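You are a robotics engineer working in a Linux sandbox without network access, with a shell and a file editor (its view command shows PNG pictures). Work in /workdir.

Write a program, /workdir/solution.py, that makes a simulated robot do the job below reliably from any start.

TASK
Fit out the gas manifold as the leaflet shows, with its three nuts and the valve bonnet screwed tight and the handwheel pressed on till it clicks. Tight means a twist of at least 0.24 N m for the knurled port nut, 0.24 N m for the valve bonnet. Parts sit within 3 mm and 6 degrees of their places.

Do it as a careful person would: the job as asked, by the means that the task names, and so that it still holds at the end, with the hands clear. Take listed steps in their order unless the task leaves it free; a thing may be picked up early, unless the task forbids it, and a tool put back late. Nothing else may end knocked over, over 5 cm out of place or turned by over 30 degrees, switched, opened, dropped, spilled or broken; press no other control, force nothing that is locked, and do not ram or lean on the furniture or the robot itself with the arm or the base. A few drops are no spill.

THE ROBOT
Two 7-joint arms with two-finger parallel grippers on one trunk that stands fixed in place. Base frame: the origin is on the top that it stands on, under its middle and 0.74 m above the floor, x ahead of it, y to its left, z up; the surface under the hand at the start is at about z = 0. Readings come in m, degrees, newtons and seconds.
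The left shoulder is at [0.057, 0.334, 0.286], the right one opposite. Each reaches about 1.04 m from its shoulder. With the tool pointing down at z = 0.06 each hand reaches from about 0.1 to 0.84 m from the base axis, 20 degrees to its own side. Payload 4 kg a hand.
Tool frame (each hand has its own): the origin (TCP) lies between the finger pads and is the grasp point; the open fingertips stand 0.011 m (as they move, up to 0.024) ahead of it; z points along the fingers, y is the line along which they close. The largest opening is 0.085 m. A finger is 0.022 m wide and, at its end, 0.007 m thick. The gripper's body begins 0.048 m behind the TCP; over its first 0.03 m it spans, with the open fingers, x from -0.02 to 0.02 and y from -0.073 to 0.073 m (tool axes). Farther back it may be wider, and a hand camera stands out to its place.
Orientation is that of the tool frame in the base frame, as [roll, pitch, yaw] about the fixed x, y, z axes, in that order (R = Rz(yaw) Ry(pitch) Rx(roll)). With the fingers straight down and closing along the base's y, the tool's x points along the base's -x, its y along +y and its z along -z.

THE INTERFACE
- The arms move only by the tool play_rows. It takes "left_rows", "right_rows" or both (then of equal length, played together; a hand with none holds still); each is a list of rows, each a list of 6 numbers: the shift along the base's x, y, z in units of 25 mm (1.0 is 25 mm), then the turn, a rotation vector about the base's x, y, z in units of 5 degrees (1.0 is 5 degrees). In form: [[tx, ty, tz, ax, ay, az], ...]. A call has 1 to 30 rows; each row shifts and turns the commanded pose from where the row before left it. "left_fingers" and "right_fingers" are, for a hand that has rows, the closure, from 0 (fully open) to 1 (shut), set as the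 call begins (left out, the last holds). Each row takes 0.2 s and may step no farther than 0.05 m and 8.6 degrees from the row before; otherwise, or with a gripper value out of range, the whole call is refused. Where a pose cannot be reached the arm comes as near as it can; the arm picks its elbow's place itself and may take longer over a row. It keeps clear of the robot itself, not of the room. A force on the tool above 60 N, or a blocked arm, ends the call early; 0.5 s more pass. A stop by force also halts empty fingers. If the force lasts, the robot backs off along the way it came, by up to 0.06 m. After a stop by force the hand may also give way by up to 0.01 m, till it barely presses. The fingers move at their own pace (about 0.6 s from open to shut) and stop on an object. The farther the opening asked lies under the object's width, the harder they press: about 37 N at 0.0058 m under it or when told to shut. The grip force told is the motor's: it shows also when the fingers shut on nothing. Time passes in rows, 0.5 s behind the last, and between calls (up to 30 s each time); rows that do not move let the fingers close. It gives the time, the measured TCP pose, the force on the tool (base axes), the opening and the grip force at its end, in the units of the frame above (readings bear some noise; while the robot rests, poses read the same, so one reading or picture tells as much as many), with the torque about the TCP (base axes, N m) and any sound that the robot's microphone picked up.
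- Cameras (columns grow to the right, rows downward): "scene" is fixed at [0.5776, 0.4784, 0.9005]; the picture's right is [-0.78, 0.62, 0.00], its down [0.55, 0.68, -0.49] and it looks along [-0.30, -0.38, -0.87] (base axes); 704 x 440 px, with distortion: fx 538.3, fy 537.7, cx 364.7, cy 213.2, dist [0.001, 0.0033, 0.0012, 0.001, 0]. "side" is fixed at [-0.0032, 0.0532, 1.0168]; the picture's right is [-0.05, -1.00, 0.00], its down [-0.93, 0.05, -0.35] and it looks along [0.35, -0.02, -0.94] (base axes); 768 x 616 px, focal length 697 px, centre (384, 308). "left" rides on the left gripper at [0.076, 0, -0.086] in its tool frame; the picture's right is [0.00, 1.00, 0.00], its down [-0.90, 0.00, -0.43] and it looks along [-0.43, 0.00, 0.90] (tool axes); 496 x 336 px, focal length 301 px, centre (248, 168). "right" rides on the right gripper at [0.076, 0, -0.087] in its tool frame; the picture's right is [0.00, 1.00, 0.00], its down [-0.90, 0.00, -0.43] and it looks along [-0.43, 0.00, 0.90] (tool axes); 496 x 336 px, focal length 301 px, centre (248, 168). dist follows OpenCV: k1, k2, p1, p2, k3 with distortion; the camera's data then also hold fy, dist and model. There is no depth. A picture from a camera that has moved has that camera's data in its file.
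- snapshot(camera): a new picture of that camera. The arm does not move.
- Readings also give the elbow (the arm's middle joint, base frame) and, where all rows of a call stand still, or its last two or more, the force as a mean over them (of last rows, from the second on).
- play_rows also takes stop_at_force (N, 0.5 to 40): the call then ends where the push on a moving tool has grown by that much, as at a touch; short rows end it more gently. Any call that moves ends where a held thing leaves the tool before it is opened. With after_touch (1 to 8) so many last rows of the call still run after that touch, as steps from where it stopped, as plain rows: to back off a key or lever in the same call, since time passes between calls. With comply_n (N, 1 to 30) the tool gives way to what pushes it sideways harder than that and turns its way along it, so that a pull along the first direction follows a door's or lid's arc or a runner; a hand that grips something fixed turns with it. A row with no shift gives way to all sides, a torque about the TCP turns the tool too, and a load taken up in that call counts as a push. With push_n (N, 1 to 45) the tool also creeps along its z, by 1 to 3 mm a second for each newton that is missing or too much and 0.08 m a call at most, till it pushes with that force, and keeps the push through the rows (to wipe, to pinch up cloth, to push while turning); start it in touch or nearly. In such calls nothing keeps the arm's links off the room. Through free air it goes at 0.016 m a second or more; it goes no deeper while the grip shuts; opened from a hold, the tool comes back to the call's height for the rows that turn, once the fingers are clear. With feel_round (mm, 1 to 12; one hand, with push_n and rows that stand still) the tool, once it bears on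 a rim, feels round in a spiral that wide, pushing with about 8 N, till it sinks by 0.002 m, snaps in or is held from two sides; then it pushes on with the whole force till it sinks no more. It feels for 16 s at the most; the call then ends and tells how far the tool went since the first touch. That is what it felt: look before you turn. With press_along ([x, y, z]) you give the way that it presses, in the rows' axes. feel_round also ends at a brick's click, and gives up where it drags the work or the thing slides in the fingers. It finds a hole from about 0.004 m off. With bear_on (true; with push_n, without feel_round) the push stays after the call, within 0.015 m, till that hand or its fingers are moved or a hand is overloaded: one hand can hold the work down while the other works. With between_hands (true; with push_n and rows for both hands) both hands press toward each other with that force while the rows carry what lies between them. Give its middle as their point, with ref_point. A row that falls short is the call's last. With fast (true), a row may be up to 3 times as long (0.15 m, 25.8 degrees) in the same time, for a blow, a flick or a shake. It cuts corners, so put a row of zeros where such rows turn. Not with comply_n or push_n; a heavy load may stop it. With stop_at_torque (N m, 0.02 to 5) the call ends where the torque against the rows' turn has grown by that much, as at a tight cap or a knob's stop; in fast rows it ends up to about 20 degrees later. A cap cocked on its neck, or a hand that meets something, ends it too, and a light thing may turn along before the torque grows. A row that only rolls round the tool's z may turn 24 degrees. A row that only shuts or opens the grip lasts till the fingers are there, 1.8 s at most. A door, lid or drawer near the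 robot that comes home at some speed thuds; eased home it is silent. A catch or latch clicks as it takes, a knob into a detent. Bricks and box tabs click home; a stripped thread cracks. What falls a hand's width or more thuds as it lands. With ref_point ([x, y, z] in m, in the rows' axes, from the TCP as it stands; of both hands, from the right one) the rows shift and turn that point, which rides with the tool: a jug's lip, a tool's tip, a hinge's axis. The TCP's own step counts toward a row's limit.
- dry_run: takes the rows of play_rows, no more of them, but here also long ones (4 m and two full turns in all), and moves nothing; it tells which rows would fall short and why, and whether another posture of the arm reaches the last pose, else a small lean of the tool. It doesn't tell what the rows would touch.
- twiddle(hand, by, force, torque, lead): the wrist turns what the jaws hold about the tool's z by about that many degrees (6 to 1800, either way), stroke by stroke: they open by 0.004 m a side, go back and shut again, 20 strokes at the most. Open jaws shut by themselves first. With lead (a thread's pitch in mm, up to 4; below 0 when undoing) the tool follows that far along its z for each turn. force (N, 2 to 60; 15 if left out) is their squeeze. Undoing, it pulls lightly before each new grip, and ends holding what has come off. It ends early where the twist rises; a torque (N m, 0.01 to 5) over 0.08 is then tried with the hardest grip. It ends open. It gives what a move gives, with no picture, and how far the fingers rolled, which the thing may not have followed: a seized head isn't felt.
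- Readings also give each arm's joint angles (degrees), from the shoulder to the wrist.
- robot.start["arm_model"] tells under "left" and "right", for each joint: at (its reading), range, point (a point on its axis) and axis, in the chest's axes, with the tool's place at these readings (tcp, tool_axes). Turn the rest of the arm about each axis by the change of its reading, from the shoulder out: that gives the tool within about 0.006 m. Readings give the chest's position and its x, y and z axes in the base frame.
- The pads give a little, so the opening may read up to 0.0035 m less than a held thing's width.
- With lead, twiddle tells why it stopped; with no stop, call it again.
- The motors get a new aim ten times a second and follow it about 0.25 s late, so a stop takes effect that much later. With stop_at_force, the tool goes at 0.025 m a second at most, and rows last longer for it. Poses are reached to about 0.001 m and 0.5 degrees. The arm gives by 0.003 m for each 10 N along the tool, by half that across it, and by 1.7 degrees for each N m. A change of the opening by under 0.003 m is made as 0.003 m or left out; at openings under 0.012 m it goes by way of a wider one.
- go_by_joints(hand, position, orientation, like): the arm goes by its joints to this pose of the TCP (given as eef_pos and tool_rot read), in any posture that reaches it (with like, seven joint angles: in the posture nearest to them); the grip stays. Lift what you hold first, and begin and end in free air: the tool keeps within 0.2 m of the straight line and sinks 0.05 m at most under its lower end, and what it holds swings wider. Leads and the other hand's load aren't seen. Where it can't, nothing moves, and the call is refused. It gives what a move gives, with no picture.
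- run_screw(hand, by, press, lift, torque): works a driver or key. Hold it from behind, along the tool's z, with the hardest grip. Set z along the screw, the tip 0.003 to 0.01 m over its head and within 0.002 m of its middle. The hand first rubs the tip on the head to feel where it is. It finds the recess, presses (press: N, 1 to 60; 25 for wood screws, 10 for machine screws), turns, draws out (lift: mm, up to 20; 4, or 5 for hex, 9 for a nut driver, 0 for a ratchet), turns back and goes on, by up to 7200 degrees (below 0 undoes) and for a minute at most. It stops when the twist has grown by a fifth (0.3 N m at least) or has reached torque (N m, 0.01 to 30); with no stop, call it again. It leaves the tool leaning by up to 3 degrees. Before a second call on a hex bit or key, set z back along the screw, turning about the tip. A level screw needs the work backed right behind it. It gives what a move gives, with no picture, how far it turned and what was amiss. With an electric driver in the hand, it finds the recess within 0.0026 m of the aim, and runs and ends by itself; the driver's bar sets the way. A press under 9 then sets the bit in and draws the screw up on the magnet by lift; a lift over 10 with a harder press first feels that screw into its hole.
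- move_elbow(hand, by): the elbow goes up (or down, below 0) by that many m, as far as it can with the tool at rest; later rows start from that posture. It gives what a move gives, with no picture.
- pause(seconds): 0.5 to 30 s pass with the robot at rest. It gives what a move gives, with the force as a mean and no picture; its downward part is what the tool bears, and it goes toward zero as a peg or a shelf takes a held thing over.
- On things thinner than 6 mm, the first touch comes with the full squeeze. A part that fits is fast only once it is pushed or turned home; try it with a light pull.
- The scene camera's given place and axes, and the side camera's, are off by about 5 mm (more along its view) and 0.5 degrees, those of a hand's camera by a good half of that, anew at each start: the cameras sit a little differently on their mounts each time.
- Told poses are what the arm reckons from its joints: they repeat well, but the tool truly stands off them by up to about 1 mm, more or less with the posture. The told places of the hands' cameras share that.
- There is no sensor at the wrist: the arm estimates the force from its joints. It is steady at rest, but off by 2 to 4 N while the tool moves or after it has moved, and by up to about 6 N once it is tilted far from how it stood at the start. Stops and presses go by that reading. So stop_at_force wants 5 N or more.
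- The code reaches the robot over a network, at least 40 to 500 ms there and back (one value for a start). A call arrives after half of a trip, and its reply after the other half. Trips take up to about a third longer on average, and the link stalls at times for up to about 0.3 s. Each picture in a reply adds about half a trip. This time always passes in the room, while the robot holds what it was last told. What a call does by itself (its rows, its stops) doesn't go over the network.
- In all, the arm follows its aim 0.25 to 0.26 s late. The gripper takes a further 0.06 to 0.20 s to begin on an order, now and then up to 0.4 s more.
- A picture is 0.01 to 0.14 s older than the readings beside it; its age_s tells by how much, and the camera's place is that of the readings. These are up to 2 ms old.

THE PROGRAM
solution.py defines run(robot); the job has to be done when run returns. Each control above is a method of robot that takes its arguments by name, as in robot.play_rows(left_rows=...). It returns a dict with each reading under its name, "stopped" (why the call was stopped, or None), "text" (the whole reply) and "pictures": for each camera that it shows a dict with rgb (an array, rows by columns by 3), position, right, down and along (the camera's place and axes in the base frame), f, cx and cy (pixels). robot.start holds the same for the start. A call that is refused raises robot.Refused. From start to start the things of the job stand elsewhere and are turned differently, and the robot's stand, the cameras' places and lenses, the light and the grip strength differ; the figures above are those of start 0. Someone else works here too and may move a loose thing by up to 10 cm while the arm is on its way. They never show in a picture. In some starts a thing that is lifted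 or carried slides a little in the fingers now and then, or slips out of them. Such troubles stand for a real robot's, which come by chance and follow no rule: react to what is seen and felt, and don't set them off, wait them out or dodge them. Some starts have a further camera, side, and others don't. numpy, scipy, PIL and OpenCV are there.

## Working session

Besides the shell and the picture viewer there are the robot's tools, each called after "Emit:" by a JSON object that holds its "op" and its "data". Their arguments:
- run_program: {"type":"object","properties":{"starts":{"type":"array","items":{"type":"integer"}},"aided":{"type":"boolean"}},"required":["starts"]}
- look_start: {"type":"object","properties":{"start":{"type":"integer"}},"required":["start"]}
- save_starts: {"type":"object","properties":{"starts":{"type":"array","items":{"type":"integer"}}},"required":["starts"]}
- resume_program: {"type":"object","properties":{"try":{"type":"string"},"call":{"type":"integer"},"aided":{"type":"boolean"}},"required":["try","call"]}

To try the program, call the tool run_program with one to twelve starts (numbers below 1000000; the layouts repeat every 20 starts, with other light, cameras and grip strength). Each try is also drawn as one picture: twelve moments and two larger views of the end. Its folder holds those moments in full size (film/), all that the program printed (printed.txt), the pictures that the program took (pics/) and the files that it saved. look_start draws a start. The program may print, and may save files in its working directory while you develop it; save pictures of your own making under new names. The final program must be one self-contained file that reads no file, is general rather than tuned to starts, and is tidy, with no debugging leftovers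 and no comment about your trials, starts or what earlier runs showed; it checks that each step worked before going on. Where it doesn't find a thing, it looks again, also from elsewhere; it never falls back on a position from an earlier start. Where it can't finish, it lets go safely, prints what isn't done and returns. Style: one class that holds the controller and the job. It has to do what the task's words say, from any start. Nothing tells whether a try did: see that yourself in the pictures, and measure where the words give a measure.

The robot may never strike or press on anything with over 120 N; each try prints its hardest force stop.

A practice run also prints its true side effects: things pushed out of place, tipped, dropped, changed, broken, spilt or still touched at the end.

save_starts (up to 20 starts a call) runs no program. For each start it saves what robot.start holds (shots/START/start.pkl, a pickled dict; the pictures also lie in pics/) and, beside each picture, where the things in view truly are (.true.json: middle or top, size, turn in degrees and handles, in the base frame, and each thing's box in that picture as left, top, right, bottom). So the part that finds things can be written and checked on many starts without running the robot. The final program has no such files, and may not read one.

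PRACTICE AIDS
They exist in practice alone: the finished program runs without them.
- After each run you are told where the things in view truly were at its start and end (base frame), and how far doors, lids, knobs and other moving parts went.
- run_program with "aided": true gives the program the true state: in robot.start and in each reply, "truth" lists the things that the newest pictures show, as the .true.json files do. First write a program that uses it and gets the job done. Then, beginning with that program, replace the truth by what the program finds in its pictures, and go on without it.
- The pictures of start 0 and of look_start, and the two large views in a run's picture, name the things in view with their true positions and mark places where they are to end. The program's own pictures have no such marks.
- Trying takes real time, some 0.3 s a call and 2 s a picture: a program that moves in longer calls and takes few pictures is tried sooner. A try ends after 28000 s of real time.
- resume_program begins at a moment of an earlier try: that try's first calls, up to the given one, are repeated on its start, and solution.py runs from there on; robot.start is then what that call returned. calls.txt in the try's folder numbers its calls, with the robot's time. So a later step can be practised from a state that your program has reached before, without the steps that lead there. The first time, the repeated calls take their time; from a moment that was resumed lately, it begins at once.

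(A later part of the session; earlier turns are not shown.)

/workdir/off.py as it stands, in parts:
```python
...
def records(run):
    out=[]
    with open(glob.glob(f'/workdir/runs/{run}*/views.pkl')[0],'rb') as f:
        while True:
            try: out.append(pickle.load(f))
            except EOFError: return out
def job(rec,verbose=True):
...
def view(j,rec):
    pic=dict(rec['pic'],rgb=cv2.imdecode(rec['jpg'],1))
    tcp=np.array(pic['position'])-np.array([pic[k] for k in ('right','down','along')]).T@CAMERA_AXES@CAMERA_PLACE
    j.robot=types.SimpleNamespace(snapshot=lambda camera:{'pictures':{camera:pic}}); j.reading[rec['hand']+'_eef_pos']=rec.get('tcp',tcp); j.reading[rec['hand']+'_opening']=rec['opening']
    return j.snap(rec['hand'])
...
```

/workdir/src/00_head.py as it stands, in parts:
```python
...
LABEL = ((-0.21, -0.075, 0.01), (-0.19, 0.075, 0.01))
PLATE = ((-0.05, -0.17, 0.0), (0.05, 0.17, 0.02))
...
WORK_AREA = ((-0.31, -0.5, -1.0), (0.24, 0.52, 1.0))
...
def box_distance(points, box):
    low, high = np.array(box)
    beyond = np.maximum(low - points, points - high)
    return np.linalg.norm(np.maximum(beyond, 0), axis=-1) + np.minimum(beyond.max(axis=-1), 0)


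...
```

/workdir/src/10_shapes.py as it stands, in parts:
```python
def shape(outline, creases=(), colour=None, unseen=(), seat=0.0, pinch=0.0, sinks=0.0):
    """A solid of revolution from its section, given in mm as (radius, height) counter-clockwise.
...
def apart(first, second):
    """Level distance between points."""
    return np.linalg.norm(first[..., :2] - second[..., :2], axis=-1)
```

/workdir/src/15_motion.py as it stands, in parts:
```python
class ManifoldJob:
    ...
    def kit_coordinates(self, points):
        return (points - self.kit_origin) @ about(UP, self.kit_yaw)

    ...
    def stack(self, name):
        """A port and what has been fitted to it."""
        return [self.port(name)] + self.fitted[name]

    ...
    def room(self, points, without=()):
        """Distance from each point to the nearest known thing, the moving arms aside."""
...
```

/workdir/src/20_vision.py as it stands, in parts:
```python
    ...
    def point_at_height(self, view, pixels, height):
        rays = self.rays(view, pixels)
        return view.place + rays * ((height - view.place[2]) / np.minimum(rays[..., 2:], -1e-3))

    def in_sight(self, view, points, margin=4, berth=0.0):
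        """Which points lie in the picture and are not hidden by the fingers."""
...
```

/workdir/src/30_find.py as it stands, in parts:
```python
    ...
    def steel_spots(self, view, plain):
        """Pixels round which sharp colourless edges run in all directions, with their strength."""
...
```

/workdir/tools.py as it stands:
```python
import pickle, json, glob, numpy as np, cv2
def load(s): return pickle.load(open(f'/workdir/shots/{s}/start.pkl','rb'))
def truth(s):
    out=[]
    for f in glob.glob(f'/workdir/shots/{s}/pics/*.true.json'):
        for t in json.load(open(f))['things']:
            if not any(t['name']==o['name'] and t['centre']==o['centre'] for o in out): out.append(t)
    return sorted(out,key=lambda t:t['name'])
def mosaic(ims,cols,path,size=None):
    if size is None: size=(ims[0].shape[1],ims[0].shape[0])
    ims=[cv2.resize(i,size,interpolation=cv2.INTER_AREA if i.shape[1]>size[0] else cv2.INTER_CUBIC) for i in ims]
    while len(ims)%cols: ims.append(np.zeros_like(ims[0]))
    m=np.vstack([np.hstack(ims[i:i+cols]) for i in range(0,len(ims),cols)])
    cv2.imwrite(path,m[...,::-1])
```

```bash
cd /workdir; cat src/50_job.py
```

```text
    # ------------------------------------------------------------------ fitting

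    def bring_to(self, hand, port):
        """Carry the held part to just above what it goes on; gives the pose that would seat it."""
        stack, held = self.stack(port), self.held[hand]
        guide = max(stack, key=lambda thing: thing.centre[2] + thing.shape.top)
        entry = guide.centre + guide.shape.top * UP
        rise = entry[2] - held.shape.foot - held.shape.rest
        seated, gaps = self.seating_poses(hand, held, port)
        back = -tool_axes(seated)[..., 0] * (1, 1, 0)
        for share in (0.3, 0.6, 1.0):
            aside = shifted(seated, (rise + 0.018) * UP + 0.04 * share * back)
            gaps = np.minimum(gaps, self.clearance(hand, aside, held.width, held) - 0.002)
        cost = self.effort(hand, aside) - 400 * np.minimum(gaps, 0.012)
        if not any(gaps[index] > 0 and self.travel(hand, aside[index]) for index in cost.argsort()[:6]):
            raise RuntimeError(f"there is no way to the {port} port")
        view = self.snap(hand)
        seen = self.measure_held(hand, view)
        found = self.relocate([view], guide, 0.002, [*(t for t in stack if t is not guide), seen])
        self.log("  guide", guide.kind, found.centre - guide.centre, found.score)  # DEV
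        if found.score > 0.25:
            entry = entry + found.centre - guide.centre
        self.take_up_pose(hand)
        above = poses_placing(held.centre + held.shape.foot * held.axis, entry + 0.004 * UP,
                              np.r_[self.aim[hand][3], self.upright_pitch(held)])
        self.go(hand, np.r_[above[:2], max(above[2], self.aim[hand][2]), above[3:]], above, step=0.012)
        self.line_up(hand, above[:3])
        self.log("  above", self.position(hand) - above[:3], self.check_line(hand, port))  # DEV
        return shifted(above, -(rise + 0.004) * UP)

    def insert(self, hand, port):
        """Lower the held part into its place and let go of it."""
        kind = self.held[hand].kind
        for _ in range(3):
            seated = self.bring_to(hand, port)
            start = self.aim[hand]
            if self.lower(hand, seated):
                break
            self.go(hand, np.r_[self.aim[hand][:2], start[2] + 0.008, start[3:]], step=0.008)
        else:
            raise RuntimeError(f"the {kind} does not go into place at the {port} port")
        left = self.let_go(hand)
        self.fitted[port].append(body(kind, np.r_[left.centre[:2], left.shape.rest]))

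    def lower(self, hand, seated):
        """Go down to the pose that seats the held part, feeling for the way; True once there."""
        def short():
            return self.position(hand)[2] - seated[2]

        kind = self.held[hand].kind
        if kind == "ring":
            self.touch_down(hand, self.lowest(hand) - PORT_TOP - 0.001)
            self.line_up(hand, seated[:3])
            self.log("  down", self.check_line(hand, None))  # DEV
            return True
        self.touch_down(hand, short() + 0.002)
        self.log("  down", short(), self.reading[hand + "_wrist_force"], self.check_line(hand, None))  # DEV
        self.check_hold(hand)
        if kind == "handwheel":
            return self.press_on(hand)
        if short() > 0.003:
            self.feel_round(hand, 10.0)
            self.touch_down(hand, max(short(), 0) + 0.002)
            self.log("  felt", short(), self.check_line(hand, None))  # DEV
        return short() < 0.003

    def feel_round(self, hand, push):
        reply = self.command("play_rows", **{hand + "_rows": [STILL] * 3}, push_n=push,
                             feel_round=4.0, press_along=[0.0, 0.0, -1.0])
        self.log("  feel", str(reply["stopped"])[:80])  # DEV
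        self.take_up_pose(hand)
        self.check_hold(hand)
        return reply

    def press_on(self, hand):
        """Push the handwheel down the stem; True once it has clicked."""
        def clicked():
            return any(sound in self.reading["text"] for sound in ("snap", "click"))

        if not clicked():
            self.touch_down(hand, 0.014, 28.0)
        if not clicked():
            self.feel_round(hand, 30.0)
        return clicked()

    def screw_tight(self, hand, thing):
        """Run a nut or the bonnet down its thread and tighten it with a measured twist."""
        form, width = thing.shape, 2 * thing.shape.radius
        pose = np.r_[thing.centre[:2], form.seat + form.foot - 0.002 + tip_reach(width), 0, 0]
        pose[3] = SIDE[hand] * posture(hand, pose)[0][6] + STROKE / 2
        self.set_fingers(hand, width + 0.012)
        if not self.travel(hand, shifted(pose, BACK_OFF * UP)):
            raise RuntimeError(f"there is no way to the {thing.kind}")
        pose[3] = self.aim[hand][3]
        self.go(hand, shifted(pose, (thing.centre[2] - form.seat) * UP), step=0.004, stop_at_force=8.0)
        twist = 0.0
        for _ in range(9):
            if thing.centre[2] > form.seat:
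                self.stroke(hand, thing, pose)
            else:
                twist = self.tighten(hand, thing, pose)
                if twist >= TIGHT:
                    break
                if twist < TIGHT * 0.6:
                    self.stroke(hand, thing, pose)
        self.go(hand, shifted(self.aim[hand], BACK_OFF * UP), step=0.012)
        if twist < TIGHT:
            raise RuntimeError(f"the {thing.kind} does not get tight")

    def roll_to(self, hand, heading):
        return self.play(hand, [np.r_[self.aim[hand][:3], heading, self.aim[hand][4]]], turn=22.0)

    def stroke(self, hand, thing, pose):
        """Turn a threaded part by one full roll of the wrist, in a light grip that slips at the end."""
        form, width = thing.shape, 2 * thing.shape.radius
        self.roll_to(hand, pose[3])
        self.go(hand, shifted(pose, (thing.centre[2] - form.seat) * UP))
        self.line_up(hand, pose[:3])
        self.set_fingers(hand, width - 0.002)
        self.roll_to(hand, pose[3] - STROKE)
        self.log("  stroke", self.position(hand), self.reading[hand + "_wrist_force"], self.reading[hand + "_torque"][2], self.reading[hand + "_grip_force"], self.reading[hand + "_joint angles"], self.check_line(hand, None, thing))  # DEV
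        self.set_fingers(hand, width + 0.012)
        thing.centre[2] = max(form.seat, thing.centre[2] - (form.rest - form.seat) * STROKE / THREAD_TURN)

    def tighten(self, hand, thing, pose):
        """A slow turn with the hardest grip, which slips at a safe twist; gives the twist reached."""
        def twists(steps):
            for _ in range(steps):
                self.play(hand, [self.aim[hand] - (0, 0, 0, 5, 0)])
                yield self.reading[hand + "_torque"][2]

        width = 2 * thing.shape.radius
        self.roll_to(hand, pose[3] - STROKE + 70)
        self.line_up(hand, pose[:3])
        free = list(twists(3))
        self.set_fingers(hand, width - 0.008)
        gripped = list(twists(8))
        self.set_fingers(hand, width + 0.012)
        self.log("  tighten", free, gripped, self.check_line(hand, None, thing))  # DEV
        return np.mean(sorted(gripped)[-3:]) - np.mean(free)

    def verify(self, hand, port):
        """Look at the part last put on a port; True if it sits upright in its place."""
        *beneath, thing = self.stack(port)
        kind, slants, shift_limit, tilt_limit = thing.kind, (20, 35), 0.0025, 6.0
        if kind == "ring":  # its outline merges with its mirror image in the bore
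            kind, slants, shift_limit, tilt_limit = "ring's hole", (12, 20), 0.0035, 13.0
        expected = body(kind, np.r_[beneath[0].centre[:2], thing.shape.seat])
        self.set_fingers(hand, FULL_OPENING)
        views = []
        for slant in slants:
            views.append(self.look(hand, expected.centre + thing.shape.top * UP / 2, 0.17, slant, views))
        shifts = grid(0.002, 0.0005, np.arange(-4, 8) * 0.001)
        shift = self.best_shift(views, [expected], shifts, beneath)[0]
        found = self.refine(views, body(kind, expected.centre + shift), 0.002, 0.6 * tilt_limit, beneath)
        miss = found.centre - expected.centre
        self.log("verify", thing.kind, port, miss, tilt_of(found.axis), found.score, self.check(found))  # DEV
        if found.score < 0.28 or np.linalg.norm(miss) > shift_limit or tilt_of(found.axis) > tilt_limit:
            return False
        thing.centre = expected.centre
        return True

    def square_up(self, hand, port):
        """Close the fingers on the part last put on a port, from two sides in turn, to centre it.

        Gives the pose of the last grip if the fingers met the part there, or else None.
        """
        seat, *_, thing = self.stack(port)
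        width = 2 * thing.shape.radius
        tips = max(thing.centre[2] + thing.shape.pinch, PORT_TOP + 0.001)
        pose = np.r_[seat.centre[:2], tips + tip_reach(width), self.aim[hand][3], 0]
        for _ in range(2):
            self.set_fingers(hand, width + 0.016)
            roll = posture(hand, pose)[0][6]
            pose[3] += SIDE[hand] * np.copysign(90, roll)
            if not self.travel(hand, shifted(pose, BACK_OFF * UP)):
                raise RuntimeError(f"there is no way to the {port} port")
            self.touch_down(hand, self.position(hand)[2] - pose[2])
            self.line_up(hand, pose[:3])
            self.set_fingers(hand, width - 0.003)
            met = self.opening(hand) > width - 0.0015
            self.log("  square up", met, self.opening(hand), self.position(hand) - pose[:3], self.check_line(hand, None, thing))  # DEV
            if met and thing.kind != "ring":
                self.touch_down(hand, 0.004)
            self.set_fingers(hand, width + 0.016)
            self.go(hand, shifted(self.aim[hand], BACK_OFF * UP), step=0.012)
        return pose if met else None

    def fit(self, kind, port):
        """Carry out one step of the leaflet, or go on with it where it was left."""
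        stack = self.fitted[port]
        if not stack or stack[-1].kind != kind:
            self.insert(self.fetch(kind, port), port)
        hand = self.in_use
        for round_number in range(3):
            if round_number:
                self.square_up(hand, port)
            if kind in THREADED:
                self.screw_tight(hand, stack[-1])
            if self.verify(hand, port):
                return
        self.last_seen[kind] = stack.pop().centre
        raise RuntimeError(f"the {kind} does not sit right at the {port} port")

    def recover(self):
        """After a failed step: put down what is held and bring both hands into free air."""
        for hand in SIDE:
            try:
                if self.held[hand] is not None:
                    self.check_hold(hand)
                    self.set_down(hand, self.upright_pitch(self.held[hand]))
                if self.clearance(hand, self.aim[hand][None], self.opening(hand))[0] < 0.01:
                    self.play(hand, [shifted(self.aim[hand], 0.04 * UP)], step=0.004, stop_at_force=15.0)
            except RuntimeError:
                continue

    def attempt(self, step, *arguments, tries=5):
        for left in reversed(range(tries)):
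            try:
                return step(*arguments)
            except RuntimeError as trouble:
                self.log("TROUBLE", trouble)  # DEV
                self.recover()
                if not left:
                    raise

    def prepare(self):
        for hand in SIDE:
            self.make_ready(hand)
        self.find_manifold()
        frames = [self.calibrate(hand) for hand in SIDE]
        self.kit_origin, self.kit_yaw = (np.mean(values, axis=0) for values in zip(*frames))

    def take_inventory(self):
        self.read_stores()
        self.survey(SCATTERED, self.kit_point((-0.2, 0.45, 0)))

    def run(self):
        try:
            self.attempt(self.prepare, tries=2)
            self.attempt(self.take_inventory, tries=2)
            while self.to_do:
                self.log("STEP", self.to_do[0])  # DEV
                self.attempt(self.fit, *self.to_do[0])
                self.to_do.pop(0)
        except RuntimeError as trouble:
            print(f"Stopped: {trouble}.")
            print("Not done:", ", ".join(f"{kind} at {port}" for kind, port in self.to_do))
        else:
            print("The manifold is fitted out.")
        for hand in SIDE:
            self.attempt(self.park, hand)


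def run(robot):
    ManifoldJob(robot).run()
```

```bash
cd /workdir; cat off.py; cat pics.py; cat lg.sh; cat ed.py; ./lg.sh 017_start18 220 | tail -60
```

```text
from tools import *
import sys,time,types,copy
np.set_printoptions(precision=4,suppress=True,linewidth=200)
exec(compile(''.join(open(f).read() for f in sorted(glob.glob('/workdir/src/*.py'))),'joined','exec'))
ManifoldJob.log=lambda s,*a: print(*a) if s.verbose else None
for n in ('keep','check','check_held','check_line'): setattr(ManifoldJob,n,lambda s,*a:'')
def records(run):
    out=[]
    with open(glob.glob(f'/workdir/runs/{run}*/views.pkl')[0],'rb') as f:
        while True:
            try: out.append(pickle.load(f))
            except EOFError: return out
def job(rec,verbose=True):
    j=ManifoldJob.__new__(ManifoldJob); s=copy.deepcopy(rec['state']); j.verbose=verbose
    for k in ('mount','white','kit_origin','kit_yaw','aim'): setattr(j,k,s[k])
    j.loose=[]
    for k,c,a,st,sc in s['loose']:
        j.loose.append(body(k,c,a,st and body(*st))); j.loose[-1].score=sc
    j.fitted={p:[body(*t) for t in v] for p,v in s['fitted'].items()}
    j.held={}
    for h,v in s['held'].items():
        j.held[h]=v and body(*v[:3])
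        if v: j.held[h].width=v[3]
    j.reading={h+'_opening':rec['opening'] if h==rec['hand'] else 0.085 for h in SIDE}; j.last_seen={}; j.to_do=list(STEPS)
    return j
def view(j,rec):
    pic=dict(rec['pic'],rgb=cv2.imdecode(rec['jpg'],1))
    tcp=np.array(pic['position'])-np.array([pic[k] for k in ('right','down','along')]).T@CAMERA_AXES@CAMERA_PLACE
    j.robot=types.SimpleNamespace(snapshot=lambda camera:{'pictures':{camera:pic}}); j.reading[rec['hand']+'_eef_pos']=rec.get('tcp',tcp); j.reading[rec['hand']+'_opening']=rec['opening']
    return j.snap(rec['hand'])
def overlay(j,view,things,size=80,k=4,centre=None):
    u,v=j.project(view,things[0].centre if centre is None else centre); u,v=int(u),int(v)
    im=cv2.getRectSubPix(np.clip(view.raw,0,255).astype(np.uint8),(size+1,size+1),(u,v)); im=cv2.resize(im,None,fx=k,fy=k,interpolation=cv2.INTER_CUBIC)
    for t in things:
        P,_,_,o=j.contour(t,view.place); s=j.in_sight(view,P)
        for q,oo in zip(j.project(view,P[s]),o[s]):
            x,y=((q-(u,v)+size/2+0.5)*k-0.5).round().astype(int)
            if 0<=x<im.shape[1]-1 and 0<=y<im.shape[0]-1: im[y:y+2,x:x+2]=(255,0,255) if oo else (0,255,255)
    return im
def full(j,view,things=(),boxes=(),text=''):
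    im=np.clip(view.raw,0,255).astype(np.uint8).copy()
    P=[j.contour(t,view.place)[0] for t in things]
    for b in boxes:
        lo,hi=np.array(b); c=np.array([[lo[0],lo[1]],[lo[0],hi[1]],[hi[0],hi[1]],[hi[0],lo[1]],[lo[0],lo[1]]])
        P+=[j.kit_point(np.c_[np.linspace(c[i],c[i+1],90),np.full(90,hi[2])]) for i in range(4)]
    for p in P:
        for x,y in j.project(view,p[j.in_sight(view,p,1)]).round().astype(int): im[y,x]=(255,0,255)
    cv2.putText(im,str(text),(4,16),0,0.55,(255,255,0),2)
    return im
def rectify(j,view,c,half=0.02,n=320):
    g=np.linspace(-half,half,n); P=np.stack(np.meshgrid(g,g,indexing='ij')+(np.zeros((n,n)),),-1)+c
    return cv2.remap(view.raw,j.project(view,P).astype(np.float32),None,cv2.INTER_CUBIC)
# python pics.py RUN COLS p1 p2 ... (numbers as in the log's pN)
from off import *
R=records(sys.argv[1]); ims=[]
for a in sys.argv[3:]:
    for i in (range(int(a.split('-')[0]),int(a.split('-')[1])+1) if '-' in a else [int(a)]):
        im=cv2.imdecode(R[i-1]['jpg'],1); cv2.putText(im,str(i),(4,16),0,0.55,(255,255,0),2); ims.append(im)
c=int(sys.argv[2]); w=min(1488//c,992); mosaic(ims,c,'tmp/a.png',(w,w*336//496))
#!/bin/bash
# lg.sh RUN [width]
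cut -c1-${2:-220} runs/$1*/log.txt | grep -v "s survey \| steel \| stored "
def sub(p,a,b):
    p='/workdir/src/'+p if p[0].isdigit() else p
    s=open(p).read(); assert s.count(a)==1,(p,a,s.count(a)); open(p,'w').write(s.replace(a,b))
def cut(p,start,end,new):
    p='/workdir/src/'+p if p[0].isdigit() else p
    s=open(p).read(); a=s.index(start); b=s.index(end,a) if end else len(s); open(p,'w').write(s[:a]+new+s[b:])
1 p0 7s ready left [ 0.3896 0.3994 0.21 49.6995 -0.3 ] [-10.4, 10.6, 1.9, 114.3, -0.3, 54.9, 142.7]
2 p0 10s ready right [ 0.3896 -0.4007 0.2099 -49.8002 0.1 ] [-10.7, 10.8, 2.0, 114.0, -0.6, 55.2, 143.2]
4 p1 14s manifold (0.6443, array([0.4126, 0.0335, 0. ]), 0.2000) [(0.17, 111), (0.2, 73), (0.18, 135), (0.37, -4), (0.34, 0), (0.16, -125)]
16 p7 33s calibrated left [ 2.5962 -1.4842 -6.6461] [ 0.2633 -0.0525 0.2276] [ 0.4145 0.0298 -0.0001] -0.1192 0.6997 [127.0034 119.4878 109.1968]
17 p7 40s wound left [-33.0239 3.9529 -39.9 -1.032 11.2 1.0792 -12.2761]
18 p7 42s ready left [ 0.3906 0.4001 0.2097 50. 0.2 ] [-14.0, 11.1, -1.9, 113.7, 0.2, 55.3, 142.0]
24 p9 54s  elbow right [ 0.3091 -0.286 0.6219] [ 0.2753 -0.225 0.632 ] [0.295, -0.2608, 0.6279] [ 0.0001 -0.0001 0.0005]
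31 p12 65s  elbow right [ 0.0881 -0.125 0.653 ] [ 0.1536 -0.1691 0.6634] [0.1019, -0.1359, 0.657] [-0.0004 -0.0002 -0.0005]
32 p13 65s calibrated right [ 3.9505 1.2889 -2.3416] [ 0.0466 0.3887 -0.0726] [ 0.4148 0.0297 -0.0001] -0.0451 0.7079 [122.4165 117.5615 111.9912]
33 p13 72s wound right [-28.0239 2.7529 -33.6 -0.732 9.2 0.3792 -9.9761]
34 p13 74s ready right [ 0.39 -0.4 0.2104 -50. 0. ] [-14.4, 11.0, -2.7, 113.7, 0.8, 55.5, 141.2]
69 p30 141s STEP 0
69 p30 141s TRUTH [('anifold', [0.415, 0.03, 0.054])]
77 p32 158s  elbow left [0.185 0.544 0.626] [0.2332 0.4924 0.6334] [0.1978, 0.5299, 0.6299] [-0.0002 -0.0007 -0.0001]
78 p33 158s  resolve ferrule [(1, 0.67), (1, 0.67), (1, 0.66), (1, 0.67), (1, 0.67), (1, 0.67), (1, 0.67)]
78 p33 158s inspected ferrule [0.1894 0.3888 0.0068] 0.0001 [0. 0. 1.] 0.6575 | TRUE [0.19, 0.388, 0.007] tilt 0 err [-0.6 0.8 -0.2]
78 p33 158s  direct False
85 p36 171s  resolve ferrule [(1, 0.69), (1, 0.69), (1, 0.68), (1, 0.69), (1, 0.69), (1, 0.68), (1, 0.69)]
85 p36 171s inspected ferrule [0.2964 0.3712 0.017 ] 3.7614e-05 [-0. -0. 1.] 0.6245 | TRUE [0.297, 0.371, 0.017] tilt 0 err [-0.6 0.2 -0. ]
85 p36 171s grasp left [ 0.298 0.3726 0.0393 40. 5. ] 0.0 5.0000
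85 p36 171s  direct True
88 p36 180s  elbow left [0.2819 0.3631 0.6419] [0.2344 0.2604 0.6626] [0.2551, 0.3071, 0.6581] [-0.0001 -0.0009 0.0005]
93 p39 188s  resolve ferrule [(3, 0.67), (3, 0.67), (3, 0.67), (3, 0.67), (3, 0.67), (3, 0.67), (3, 0.67)]
93 p39 188s inspected ferrule [0.2759 0.0581 0.0169] 0.0002 [-0. -0. 1.] 0.6206 | TRUE [0.276, 0.058, 0.017] tilt 0 err [-0.1 0.1 -0.1]
93 p39 188s grasp left [ 0.2759 0.0581 0.0393 50. 0. ] 0.0 0.0002
93 p39 188s  direct True
100 p42 199s  resolve nut [(0, 0.72), (6, 0.63), (3, 0.67), (4, 0.61), (2, 0.71), (1, 0.71), (19, 0.5)]
100 p42 199s inspected nut [0.2915 0.186 0.0222] 8.1793e-05 [ 0. -0. 1.] 0.6965 | TRUE [0.292, 0.186, 0.022] tilt 0 err [-0.5 -0. 0.2]
100 p42 199s grasp left [ 0.2915 0.186 0.0375 110. 0. ] 0.0 8.1514e-05
100 p42 199s  direct True
103 p42 207s  elbow left [0.264 0.152 0.6081] [0.2921 0.2251 0.6209] [0.2738, 0.1831, 0.6172] [-0.0007 0.0006 -0.0001]
104 p43 207s inspect: nothing at poppet [0.5505 0.0737 0.0231]
111 p46 221s  resolve nut [(6, 0.19), (94, 0.21), (147, 0.25), (125, 0.22), (112, 0.17), (37, 0.17), (86, 0.21)]
111 p46 221s inspected nut [0.2189 0.114 0.0178] 147.3190 [ 0.2327 0.4873 -0.8417] 0.2494 | TRUE [0.216, 0.106, 0.022] tilt 0 err [ 2.9 8. -4.2]
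119 p49 237s  resolve bonnet [(0, 0.54), (11, 0.36), (13, 0.32), (17, 0.27), (15, 0.29), (13, 0.32), (39, 0.21)]
119 p49 237s inspected bonnet [ 0.3795 -0.2485 0.031 ] 0.0001 [-0. 0. 1.] 0.5379 | TRUE [0.38, -0.248, 0.031] tilt 0 err [-0.5 -0.5 0. ]
119 p49 237s grasp right [ 0.3795 -0.2485 0.0383 290. 0. ] 0.0 0.0001
119 p49 237s  direct True
126 p52 249s  resolve poppet [(2, 0.71), (2, 0.71), (2, 0.71), (2, 0.71), (2, 0.71), (2, 0.71), (2, 0.71)]
126 p52 249s inspected poppet [ 0.4763 -0.3693 0.0135] 0.0001 [-0. -0. 1.] 0.6704 | TRUE [0.477, -0.369, 0.014] tilt 0 err [-0.7 -0.3 -0.5]
126 p52 249s grasp right [ 0.4763 -0.3693 0.0426 240. 0. ] 0.0 0.0001
126 p52 249s  direct True
133 p54 262s  elbow right [ 0.2508 -0.5051 0.6173] [ 0.2837 -0.4153 0.6321] [0.2651, -0.4669, 0.6271] [-0.0008 -0.0001 -0.0001]
134 p55 262s  resolve handwheel [(15, 0.63), (18, 0.65), (18, 0.64), (160, 0.53), (19, 0.49), (12, 0.61), (22, 0.51)]
134 p55 262s inspected handwheel [ 0.546 -0.2887 0.0118] 18.4671 [0.3147 0.0358 0.9485] 0.6476 | TRUE [0.547, -0.288, 0.011] tilt 19 err [-1. -0.7 0.8]
134 p55 262s  direct False
141 p58 277s  resolve nut [(8, 0.13), (63, 0.23), (87, 0.17), (89, 0.21), (93, 0.16), (113, 0.23), (113, 0.22)]
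141 p58 277s inspected nut [ 0.523 -0.3683 0.0193] 62.5164 [-0.0015 -0.8871 0.4615] 0.2298 | TRUE [0.19, -0.003, 0.017] tilt 21 err [ 333. -365.3 2.3]
```

```bash
cd /workdir; python pics.py 017_start18 3 44-46 56-58; grep -n "steel\|s survey" runs/017_start18/log.txt | cut -c1-330 | head -60
```

```text
18:40 p16 82s  steel [([0.212, 0.415], 0.44)]
19:40 p16 82s survey left [0.2427 0.4369 0.0279] 571 [('ferrule', [0.191, 0.39]), ('ferrule', [0.297, 0.371]), ('nut', [0.211, 0.415])]
20:42 p17 85s  steel [([0.206, 0.414], 0.47)]
21:42 p17 85s survey left [0.1252 0.4352 0.0279] 562 [('ferrule', [0.191, 0.39]), ('ferrule', [0.297, 0.371]), ('nut', [0.211, 0.415])]
22:44 p18 89s  steel [([0.527, 0.419], 0.48)]
23:44 p18 89s survey left [0.4903 0.5096 0.0279] 507 [('ferrule', [0.191, 0.39]), ('ferrule', [0.297, 0.371]), ('nut', [0.211, 0.415]), ('nut', [0.528, 0.416])]
24:46 p19 94s  steel [([0.186, 0.006], 0.5), ([0.207, 0.112], 0.38), ([0.292, 0.187], 1.44)]
25:46 p19 94s survey left [0.3288 0.1709 0.0279] 377 [('ferrule', [0.191, 0.39]), ('ferrule', [0.297, 0.371]), ('nut', [0.528, 0.416]), ('ferrule', [0.275, 0.058]), ('nut', [0.182, 0.002]), ('nut', [0.291, 0.188]), ('poppet', [0.551, 0.074])]
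26:48 p20 97s  steel [([0.184, 0.002], 1.12), ([0.293, 0.187], 1.36)]
27:48 p20 97s survey left [0.2123 0.175 0.0279] 357 [('ferrule', [0.191, 0.39]), ('ferrule', [0.297, 0.371]), ('nut', [0.528, 0.416]), ('ferrule', [0.275, 0.058]), ('nut', [0.182, 0.002]), ('nut', [0.291, 0.188]), ('poppet', [0.551, 0.074])]
28:50 p21 101s  steel [([0.209, 0.111], 0.76), ([0.291, 0.186], 1.5)]
29:50 p21 101s survey left [0.4806 0.2076 0.0279] 328 [('ferrule', [0.191, 0.39]), ('ferrule', [0.297, 0.371]), ('ferrule', [0.275, 0.058]), ('nut', [0.182, 0.002]), ('nut', [0.291, 0.188]), ('poppet', [0.551, 0.074]), ('nut', [0.202, 0.108])]
30:52 p22 106s  steel [([0.529, 0.411], 0.37)]
31:52 p22 106s survey left [0.6275 0.3144 0.0279] 318 [('ferrule', [0.191, 0.39]), ('ferrule', [0.297, 0.371]), ('ferrule', [0.275, 0.058]), ('nut', [0.182, 0.002]), ('nut', [0.291, 0.188]), ('poppet', [0.551, 0.074]), ('nut', [0.202, 0.108])]
32:55 p23 114s  steel [([0.184, -0.008], 1.31)]
33:55 p23 114s survey right [ 0.1684 -0.1352 0.0279] 184 [('ferrule', [0.191, 0.39]), ('ferrule', [0.297, 0.371]), ('ferrule', [0.275, 0.058]), ('nut', [0.182, 0.002]), ('nut', [0.291, 0.188]), ('poppet', [0.551, 0.074]), ('nut', [0.202, 0.108]), ('bonnet', [0.376, -0.246])]
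34:57 p24 118s  steel [([0.189, -0.009], 0.36)]
35:57 p24 118s survey right [ 0.4723 -0.0895 0.0279] 156 [('ferrule', [0.191, 0.39]), ('ferrule', [0.297, 0.371]), ('ferrule', [0.275, 0.058]), ('nut', [0.182, 0.002]), ('nut', [0.291, 0.188]), ('poppet', [0.551, 0.074]), ('nut', [0.202, 0.108]), ('bonnet', [0.376, -0.246]), ('ferrule', [0.394, -0.247])]
36:59 p25 122s  steel [([0.219, 0.11], 0.6)]
37:59 p25 122s survey right [ 0.1245 -0.0873 0.0279] 154 [('ferrule', [0.191, 0.39]), ('ferrule', [0.297, 0.371]), ('ferrule', [0.275, 0.058]), ('nut', [0.182, 0.002]), ('nut', [0.291, 0.188]), ('poppet', [0.551, 0.074]), ('nut', [0.202, 0.108]), ('bonnet', [0.376, -0.246]), ('ferrule', [0.394, -0.247])]
38:61 p26 125s  steel []
39:61 p26 125s survey right [ 0.3745 -0.0752 0.0279] 153 [('ferrule', [0.191, 0.39]), ('ferrule', [0.297, 0.371]), ('ferrule', [0.275, 0.058]), ('nut', [0.291, 0.188]), ('poppet', [0.551, 0.074]), ('nut', [0.202, 0.108]), ('bonnet', [0.376, -0.246]), ('ferrule', [0.394, -0.247])]
40:63 p27 129s  steel [([0.522, -0.352], 0.38)]
41:63 p27 129s survey right [ 0.4945 -0.2888 0.0279] 79 [('ferrule', [0.191, 0.39]), ('ferrule', [0.297, 0.371]), ('ferrule', [0.275, 0.058]), ('nut', [0.291, 0.188]), ('poppet', [0.551, 0.074]), ('nut', [0.202, 0.108]), ('bonnet', [0.376, -0.246]), ('nut', [0.522, -0.353]), ('poppet', [0.477, -0.369]), ('handwheel', [0.547, -0.
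42:65 p28 133s  steel []
43:65 p28 133s survey right [ 0.2821 -0.4008 0.0279] 28 [('ferrule', [0.191, 0.39]), ('ferrule', [0.297, 0.371]), ('ferrule', [0.275, 0.058]), ('nut', [0.291, 0.188]), ('poppet', [0.551, 0.074]), ('nut', [0.202, 0.108]), ('bonnet', [0.376, -0.246]), ('poppet', [0.477, -0.369]), ('handwheel', [0.547, -0.288])]
44:67 p29 136s  steel [([0.526, -0.36], 0.44)]
45:67 p29 136s survey right [ 0.6216 -0.3543 0.0279] 3 [('ferrule', [0.191, 0.39]), ('ferrule', [0.297, 0.371]), ('ferrule', [0.275, 0.058]), ('nut', [0.291, 0.188]), ('poppet', [0.551, 0.074]), ('nut', [0.202, 0.108]), ('bonnet', [0.376, -0.246]), ('poppet', [0.477, -0.369]), ('handwheel', [0.547, -0.288]), ('nut', [0.525, -0.3
46:69 p30 141s  steel [([0.206, -0.357], 0.36)]
47:69 p30 141s survey right [ 0.124 -0.4248 0.0279] 0 [('ferrule', [0.191, 0.39]), ('ferrule', [0.297, 0.371]), ('ferrule', [0.275, 0.058]), ('nut', [0.291, 0.188]), ('poppet', [0.551, 0.074]), ('nut', [0.202, 0.108]), ('bonnet', [0.376, -0.246]), ('poppet', [0.477, -0.369]), ('handwheel', [0.547, -0.288]), ('nut', [0.525, -0.35
50:73 p31 150s  steel [([0.206, 0.41], 0.38)]
55:81 p34 164s  steel []
61:89 p37 180s  steel [([0.187, 0.001], 0.78)]
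66:96 p40 194s  steel [([0.292, 0.186], 1.45)]
67:96 p40 194s  steel [([0.292, 0.186], 1.45)]
73:104 p43 207s  steel []
75:107 p44 213s  steel [([0.212, 0.124], 0.4), ([0.297, 0.183], 0.5)]
76:107 p44 213s  steel [([0.212, 0.124], 0.4), ([0.297, 0.183], 0.5)]
79:115 p47 231s  steel []
84:122 p50 244s  steel [([0.523, -0.355], 0.4)]
89:129 p53 253s  steel []
94:137 p56 269s  steel [([0.524, -0.357], 0.44)]
95:137 p56 269s  steel [([0.524, -0.357], 0.44)]
```

View /workdir/tmp/a.png

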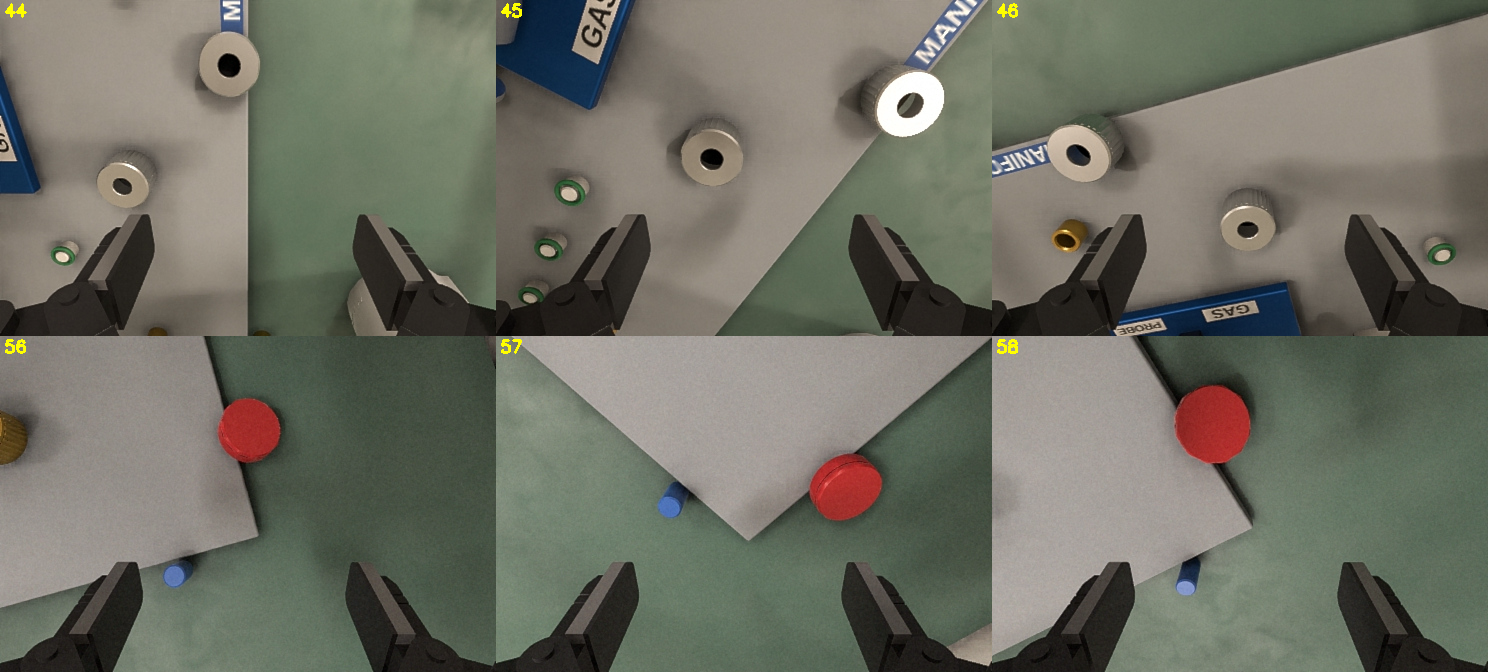

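```bash
cd /workdir; cat > t7.py <<'EOF'
from off import *
import sys
def floor2(self, view):
    rows, columns = view.raw.shape[:2]
    pixels = np.stack(np.meshgrid(np.arange(1.5, columns, 4), np.arange(1.5, rows, 4)), axis=-1)
    ends = self.point_at_height(view, pixels, 0.027)
    lines = ends[:, :, None] + np.linspace(0, 0.55, 20)[:, None] * (view.place - ends)[:, :, None]
    lying = [thing for thing in self.loose if thing.stand is None]
    shown = ((self.room(lines, lying).min(axis=-1) > 0.005) & self.in_sight(view, ends, 0, 0.006)
             & (box_distance(self.kit_coordinates(ends), WORK_AREA) < 0)
             & (apart(ends, view.place) < 1.3 * view.place[2]))
    on_plate, on_board = (self.kit_coordinates(self.point_at_height(view, pixels, height)) for height in (0.02, 0.01))
    plain = (shown & (box_distance(on_plate, PLATE) > 0.003) & (box_distance(on_board, PLATE) > 0.003))
    return [cv2.resize(mask.astype(np.uint8), (columns, rows), interpolation=cv2.INTER_NEAREST) > 0 for mask in (shown, plain, plain & (box_distance(on_board, LABEL) > 0.004))]
for run in sys.argv[1:]:
    R=records(run); nuts={}
    for r in R:
        for t in r['truth']:
            if 'nut' in t['name']: nuts[t['name']]=np.array(t['centre'])
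    N=np.array(list(nuts.values()))
    res={0:([],[]),1:([],[])}
    for i,r in enumerate(R[15:],16):
        j=job(r,False); v=view(j,r); shown,p2,p1=floor2(j,v)
        for m,p in enumerate((p1,p2)):
            for px,s in j.steel_spots(v,p):
                c=j.point_at_height(v,px,0.022); d=apart(N,c).min()
                res[m][int(d>0.03)].append((i,round(float(s),2),int(d*1000)) if d<0.03 else (i,round(float(s),2),j.kit_coordinates(c)[:2].round(2).tolist()))
    print(run,N[:,:2].tolist())
    for m in (0,1):
        print(' mask' if m==0 else ' nomask','true',res[m][0]); print('    false',res[m][1])
EOF
(python t7.py 017_start18 017_start1_ 017_start2 > tmp/o1.txt 2>&1 &) ; ls runs | tail -8; python t7.py 017_start3 017_start7 017_start17 > tmp/o2.txt 2>&1; sleep 5; cat tmp/o1.txt tmp/o2.txt
```

```text
015_start0
016_start0
017_start1
017_start17
017_start18
017_start2
017_start3
017_start7
017_start18 [[0.19, -0.003]]
 mask true [(20, 1.11, 7), (23, 1.31, 6), (24, 0.36, 9), (26, 0.51, 8), (37, 0.78, 6), (38, 1.14, 11), (39, 0.41, 8)]
    false [(16, 0.44, [-0.2, 0.38]), (17, 0.48, [-0.21, 0.38]), (18, 0.48, [0.11, 0.39]), (19, 0.38, [-0.21, 0.08]), (19, 1.43, [-0.12, 0.16]), (20, 1.35, [-0.12, 0.16]), (21, 0.76, [-0.21, 0.08]), (21, 1.49, [-0.13, 0.16]), (22, 0.37, [0.11, 0.38]), (25, 0.6, [-0.19, 0.08]), (27, 0.38, [0.11, -0.38]), (29, 0.44, [0.11, -0.39]), (30, 0.36, [-0.21, -0.39]), (31, 0.39, [-0.21, 0.38]), (32, 0.44, [-0.21, 0.39]), (36, 0.45, [-0.21, 0.38]), (38, 0.87, [-0.11, 0.17]), (39, 0.47, [-0.1, 0.17]), (40, 1.44, [-0.12, 0.16]), (41, 0.63, [-0.13, 0.14]), (42, 0.66, [-0.2, 0.09]), (42, 0.97, [-0.12, 0.16]), (44, 0.4, [-0.2, 0.1]), (44, 0.5, [-0.11, 0.16]), (45, 0.46, [-0.2, 0.09]), (45, 1.14, [-0.12, 0.16]), (46, 0.77, [-0.12, 0.16]), (48, 0.42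, [0.13, -0.21]), (50, 0.4, [0.11, -0.38]), (55, 0.41, [0.11, -0.39]), (56, 0.44, [0.11, -0.39])]
 nomask true [(20, 1.18, 5), (23, 1.39, 5), (24, 0.36, 9), (26, 0.52, 8), (37, 0.81, 6), (38, 1.18, 10), (39, 0.74, 8)]
    false [(16, 0.44, [-0.2, 0.38]), (17, 0.48, [-0.21, 0.38]), (18, 0.48, [0.11, 0.39]), (19, 0.7, [-0.21, 0.08]), (19, 1.43, [-0.12, 0.16]), (20, 1.78, [-0.2, 0.08]), (20, 1.35, [-0.12, 0.16]), (21, 1.33, [-0.21, 0.07]), (21, 1.49, [-0.13, 0.16]), (22, 0.37, [0.11, 0.38]), (25, 0.77, [-0.2, 0.08]), (27, 0.38, [0.11, -0.38]), (29, 0.44, [0.11, -0.39]), (30, 0.36, [-0.21, -0.39]), (31, 0.39, [-0.21, 0.38]), (32, 0.44, [-0.21, 0.39]), (36, 0.45, [-0.21, 0.38]), (38, 1.35, [-0.2, 0.08]), (38, 0.87, [-0.11, 0.17]), (39, 0.47, [-0.1, 0.17]), (40, 1.44, [-0.12, 0.16]), (41, 0.63, [-0.13, 0.14]), (42, 1.08, [-0.2, 0.09]), (42, 0.97, [-0.12, 0.16]), (44, 1.41, [-0.2, 0.08]), (44, 0.5, [-0.11, 0.16]), (45, 1.05, [-0.21, 0.08]), (45, 1.14, [-0.12, 0.16]), (46, 0.37, [-0.2, 0.08]), (46, 0.77, [-0.12, 0.16]), (48, 0.42, [0.13, -0.21]), (50, 0.4, [0.11, -0.38]), (55, 0.41, [0.11, -0.39]), (56, 0.44, [0.11, -0.39])]
Traceback (most recent call last):
  File "/workdir/t7.py", line 16, in <module>
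    R=records(run); nuts={}
  File "/workdir/off.py", line 9, in records
    with open(glob.glob(f'/workdir/runs/{run}*/views.pkl')[0],'rb') as f:
              ~~~~~~~~~~~~~~~~~~~~~~~~~~~~~~~~~~~~~~~~~~~~^^^
IndexError: list index out of range
017_start3 [[0.162, -0.241]]
 mask true [(23, 1.32, 5), (24, 1.29, 17), (25, 1.14, 8), (26, 1.33, 5), (43, 1.22, 11), (46, 1.5, 0), (47, 1.46, 7), (48, 1.07, 10)]
    false [(16, 0.45, [-0.23, 0.2]), (16, 0.47, [-0.2, 0.38]), (17, 0.44, [-0.2, 0.38]), (18, 0.36, [-0.2, 0.38]), (18, 0.53, [0.11, 0.39]), (19, 1.0, [-0.12, 0.13]), (20, 1.13, [-0.2, -0.1]), (20, 1.64, [-0.13, 0.13]), (21, 1.22, [-0.14, 0.13]), (22, 0.52, [0.12, 0.39]), (23, 1.27, [-0.19, -0.09]), (25, 0.59, [-0.21, -0.09]), (29, 0.49, [0.13, -0.22]), (30, 0.36, [0.13, -0.23]), (30, 0.45, [0.11, -0.39]), (35, 1.13, [-0.15, 0.12]), (36, 1.52, [-0.13, 0.13]), (37, 0.88, [-0.12, 0.13]), (38, 1.06, [-0.13, 0.13]), (40, 1.63, [-0.13, 0.13]), (41, 0.79, [-0.13, 0.13]), (42, 0.93, [-0.12, 0.12]), (43, 1.37, [-0.2, -0.09]), (44, 1.39, [-0.2, -0.1]), (45, 1.22, [-0.2, -0.1]), (48, 1.09, [-0.2, -0.1]), (50, 0.36, [0.12, -0.21])]
 nomask true [(23, 1.32, 5), (24, 1.29, 17), (25, 1.14, 8), (26, 1.33, 5), (43, 1.22, 11), (46, 1.5, 0), (47, 1.46, 7), (48, 1.07, 10)]
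    false [(16, 0.45, [-0.23, 0.2]), (16, 0.47, [-0.2, 0.38]), (17, 0.44, [-0.2, 0.38]), (18, 0.36, [-0.2, 0.38]), (18, 0.53, [0.11, 0.39]), (19, 1.0, [-0.12, 0.13]), (20, 1.13, [-0.2, -0.1]), (20, 1.64, [-0.13, 0.13]), (21, 1.22, [-0.14, 0.13]), (22, 0.52, [0.12, 0.39]), (23, 1.31, [-0.19, -0.09]), (25, 1.23, [-0.21, -0.09]), (29, 0.49, [0.13, -0.22]), (30, 0.36, [0.13, -0.23]), (30, 0.45, [0.11, -0.39]), (35, 1.13, [-0.15, 0.12]), (36, 1.52, [-0.13, 0.13]), (37, 0.88, [-0.12, 0.13]), (38, 1.06, [-0.13, 0.13]), (40, 1.63, [-0.13, 0.13]), (41, 0.79, [-0.13, 0.13]), (42, 0.93, [-0.12, 0.12]), (43, 1.4, [-0.2, -0.09]), (44, 1.42, [-0.2, -0.1]), (45, 1.23, [-0.2, -0.1]), (46, 0.85, [-0.2, -0.08]), (48, 1.62, [-0.2, -0.09]), (50, 0.36, [0.12, -0.21])]
017_start7 [[0.265, -0.082]]
 mask true [(20, 1.53, 2), (21, 1.27, 1), (22, 1.48, 6), (24, 1.09, 7), (36, 1.27, 3), (37, 0.67, 6), (38, 0.54, 6), (39, 1.11, 1), (40, 0.68, 6), (41, 1.06, 6), (43, 1.08, 4), (44, 0.51, 12)]
    false [(16, 0.39, [-0.21, 0.38]), (17, 0.43, [-0.21, 0.38]), (18, 0.4, [-0.2, 0.39]), (18, 0.43, [0.11, 0.39]), (20, 0.37, [0.13, 0.21]), (21, 1.3, [-0.19, -0.1]), (23, 1.27, [-0.19, -0.09]), (25, 0.5, [-0.18, -0.09]), (25, 0.47, [-0.2, -0.32]), (26, 0.89, [-0.2, -0.31]), (28, 1.22, [-0.2, -0.31]), (40, 1.04, [-0.19, -0.1]), (41, 0.75, [-0.2, -0.1]), (42, 0.98, [-0.19, -0.1]), (43, 0.77, [-0.2, -0.1]), (44, 0.62, [-0.2, -0.1]), (45, 1.33, [-0.2, -0.32]), (46, 1.14, [-0.2, -0.31]), (47, 1.27, [-0.2, -0.31]), (48, 1.28, [-0.2, -0.31]), (50, 1.46, [-0.2, -0.32])]
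 nomask true [(20, 1.53, 2), (21, 1.27, 1), (22, 1.5, 6), (24, 1.13, 8), (36, 1.27, 3), (37, 0.67, 6), (38, 0.54, 6), (39, 1.11, 1), (40, 0.68, 6), (41, 1.13, 8), (43, 1.08, 4), (44, 0.54, 11)]
    false [(16, 0.39, [-0.21, 0.38]), (17, 0.43, [-0.21, 0.38]), (18, 0.4, [-0.2, 0.39]), (18, 0.43, [0.11, 0.39]), (20, 0.37, [0.13, 0.21]), (21, 1.3, [-0.19, -0.1]), (23, 1.32, [-0.19, -0.09]), (25, 0.97, [-0.19, -0.09]), (25, 0.47, [-0.2, -0.32]), (26, 0.89, [-0.2, -0.31]), (28, 1.22, [-0.2, -0.31]), (40, 1.04, [-0.19, -0.1]), (41, 0.84, [-0.2, -0.1]), (42, 1.43, [-0.19, -0.09]), (43, 0.94, [-0.2, -0.09]), (44, 0.74, [-0.2, -0.1]), (45, 1.33, [-0.2, -0.32]), (46, 1.14, [-0.2, -0.31]), (47, 1.27, [-0.2, -0.31]), (48, 1.28, [-0.2, -0.31]), (50, 1.46, [-0.2, -0.32])]
017_start17 [[0.134, -0.088]]
 mask true [(21, 1.22, 2), (25, 1.6, 2), (28, 0.69, 15), (41, 1.9, 0), (42, 1.24, 9), (43, 1.69, 1)]
    false [(16, 0.35, [0.11, 0.38]), (17, 0.43, [0.11, 0.39]), (19, 0.67, [0.12, 0.21]), (20, 0.51, [0.11, 0.39]), (21, 1.58, [-0.17, 0.06]), (22, 0.47, [-0.17, 0.07]), (23, 0.6, [0.11, 0.39]), (25, 0.91, [-0.17, 0.06]), (26, 1.05, [-0.23, -0.32]), (28, 1.53, [-0.23, -0.31]), (29, 0.39, [0.11, -0.39]), (30, 1.48, [-0.23, -0.31]), (31, 0.37, [0.14, -0.22]), (41, 0.36, [-0.22, -0.29]), (44, 1.65, [-0.17, 0.06]), (45, 1.14, [-0.16, 0.06]), (46, 0.71, [-0.17, 0.07]), (47, 0.48, [-0.2, -0.3]), (49, 0.82, [-0.21, -0.28]), (50, 1.2, [-0.23, -0.31]), (51, 1.51, [-0.23, -0.32]), (52, 1.1, [-0.23, -0.31]), (58, 0.4, [0.13, -0.21])]
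 nomask true [(21, 1.22, 2), (25, 1.6, 2), (28, 0.69, 15), (41, 1.9, 0), (42, 1.25, 9), (43, 1.69, 1)]
    false [(16, 0.35, [0.11, 0.38]), (17, 0.43, [0.11, 0.39]), (19, 0.67, [0.12, 0.21]), (20, 0.51, [0.11, 0.39]), (21, 1.75, [-0.17, 0.06]), (22, 1.25, [-0.18, 0.06]), (23, 0.6, [0.11, 0.39]), (25, 1.0, [-0.17, 0.06]), (26, 1.05, [-0.23, -0.32]), (28, 1.53, [-0.23, -0.31]), (29, 0.39, [0.11, -0.39]), (30, 1.48, [-0.23, -0.31]), (31, 0.37, [0.14, -0.22]), (40, 0.67, [-0.18, 0.05]), (41, 0.36, [-0.22, -0.29]), (44, 1.67, [-0.17, 0.06]), (45, 1.15, [-0.16, 0.06]), (46, 0.73, [-0.17, 0.07]), (47, 0.48, [-0.2, -0.3]), (49, 0.82, [-0.21, -0.28]), (50, 1.2, [-0.23, -0.31]), (51, 1.51, [-0.23, -0.32]), (52, 1.1, [-0.23, -0.31]), (58, 0.4, [0.13, -0.21])]
```

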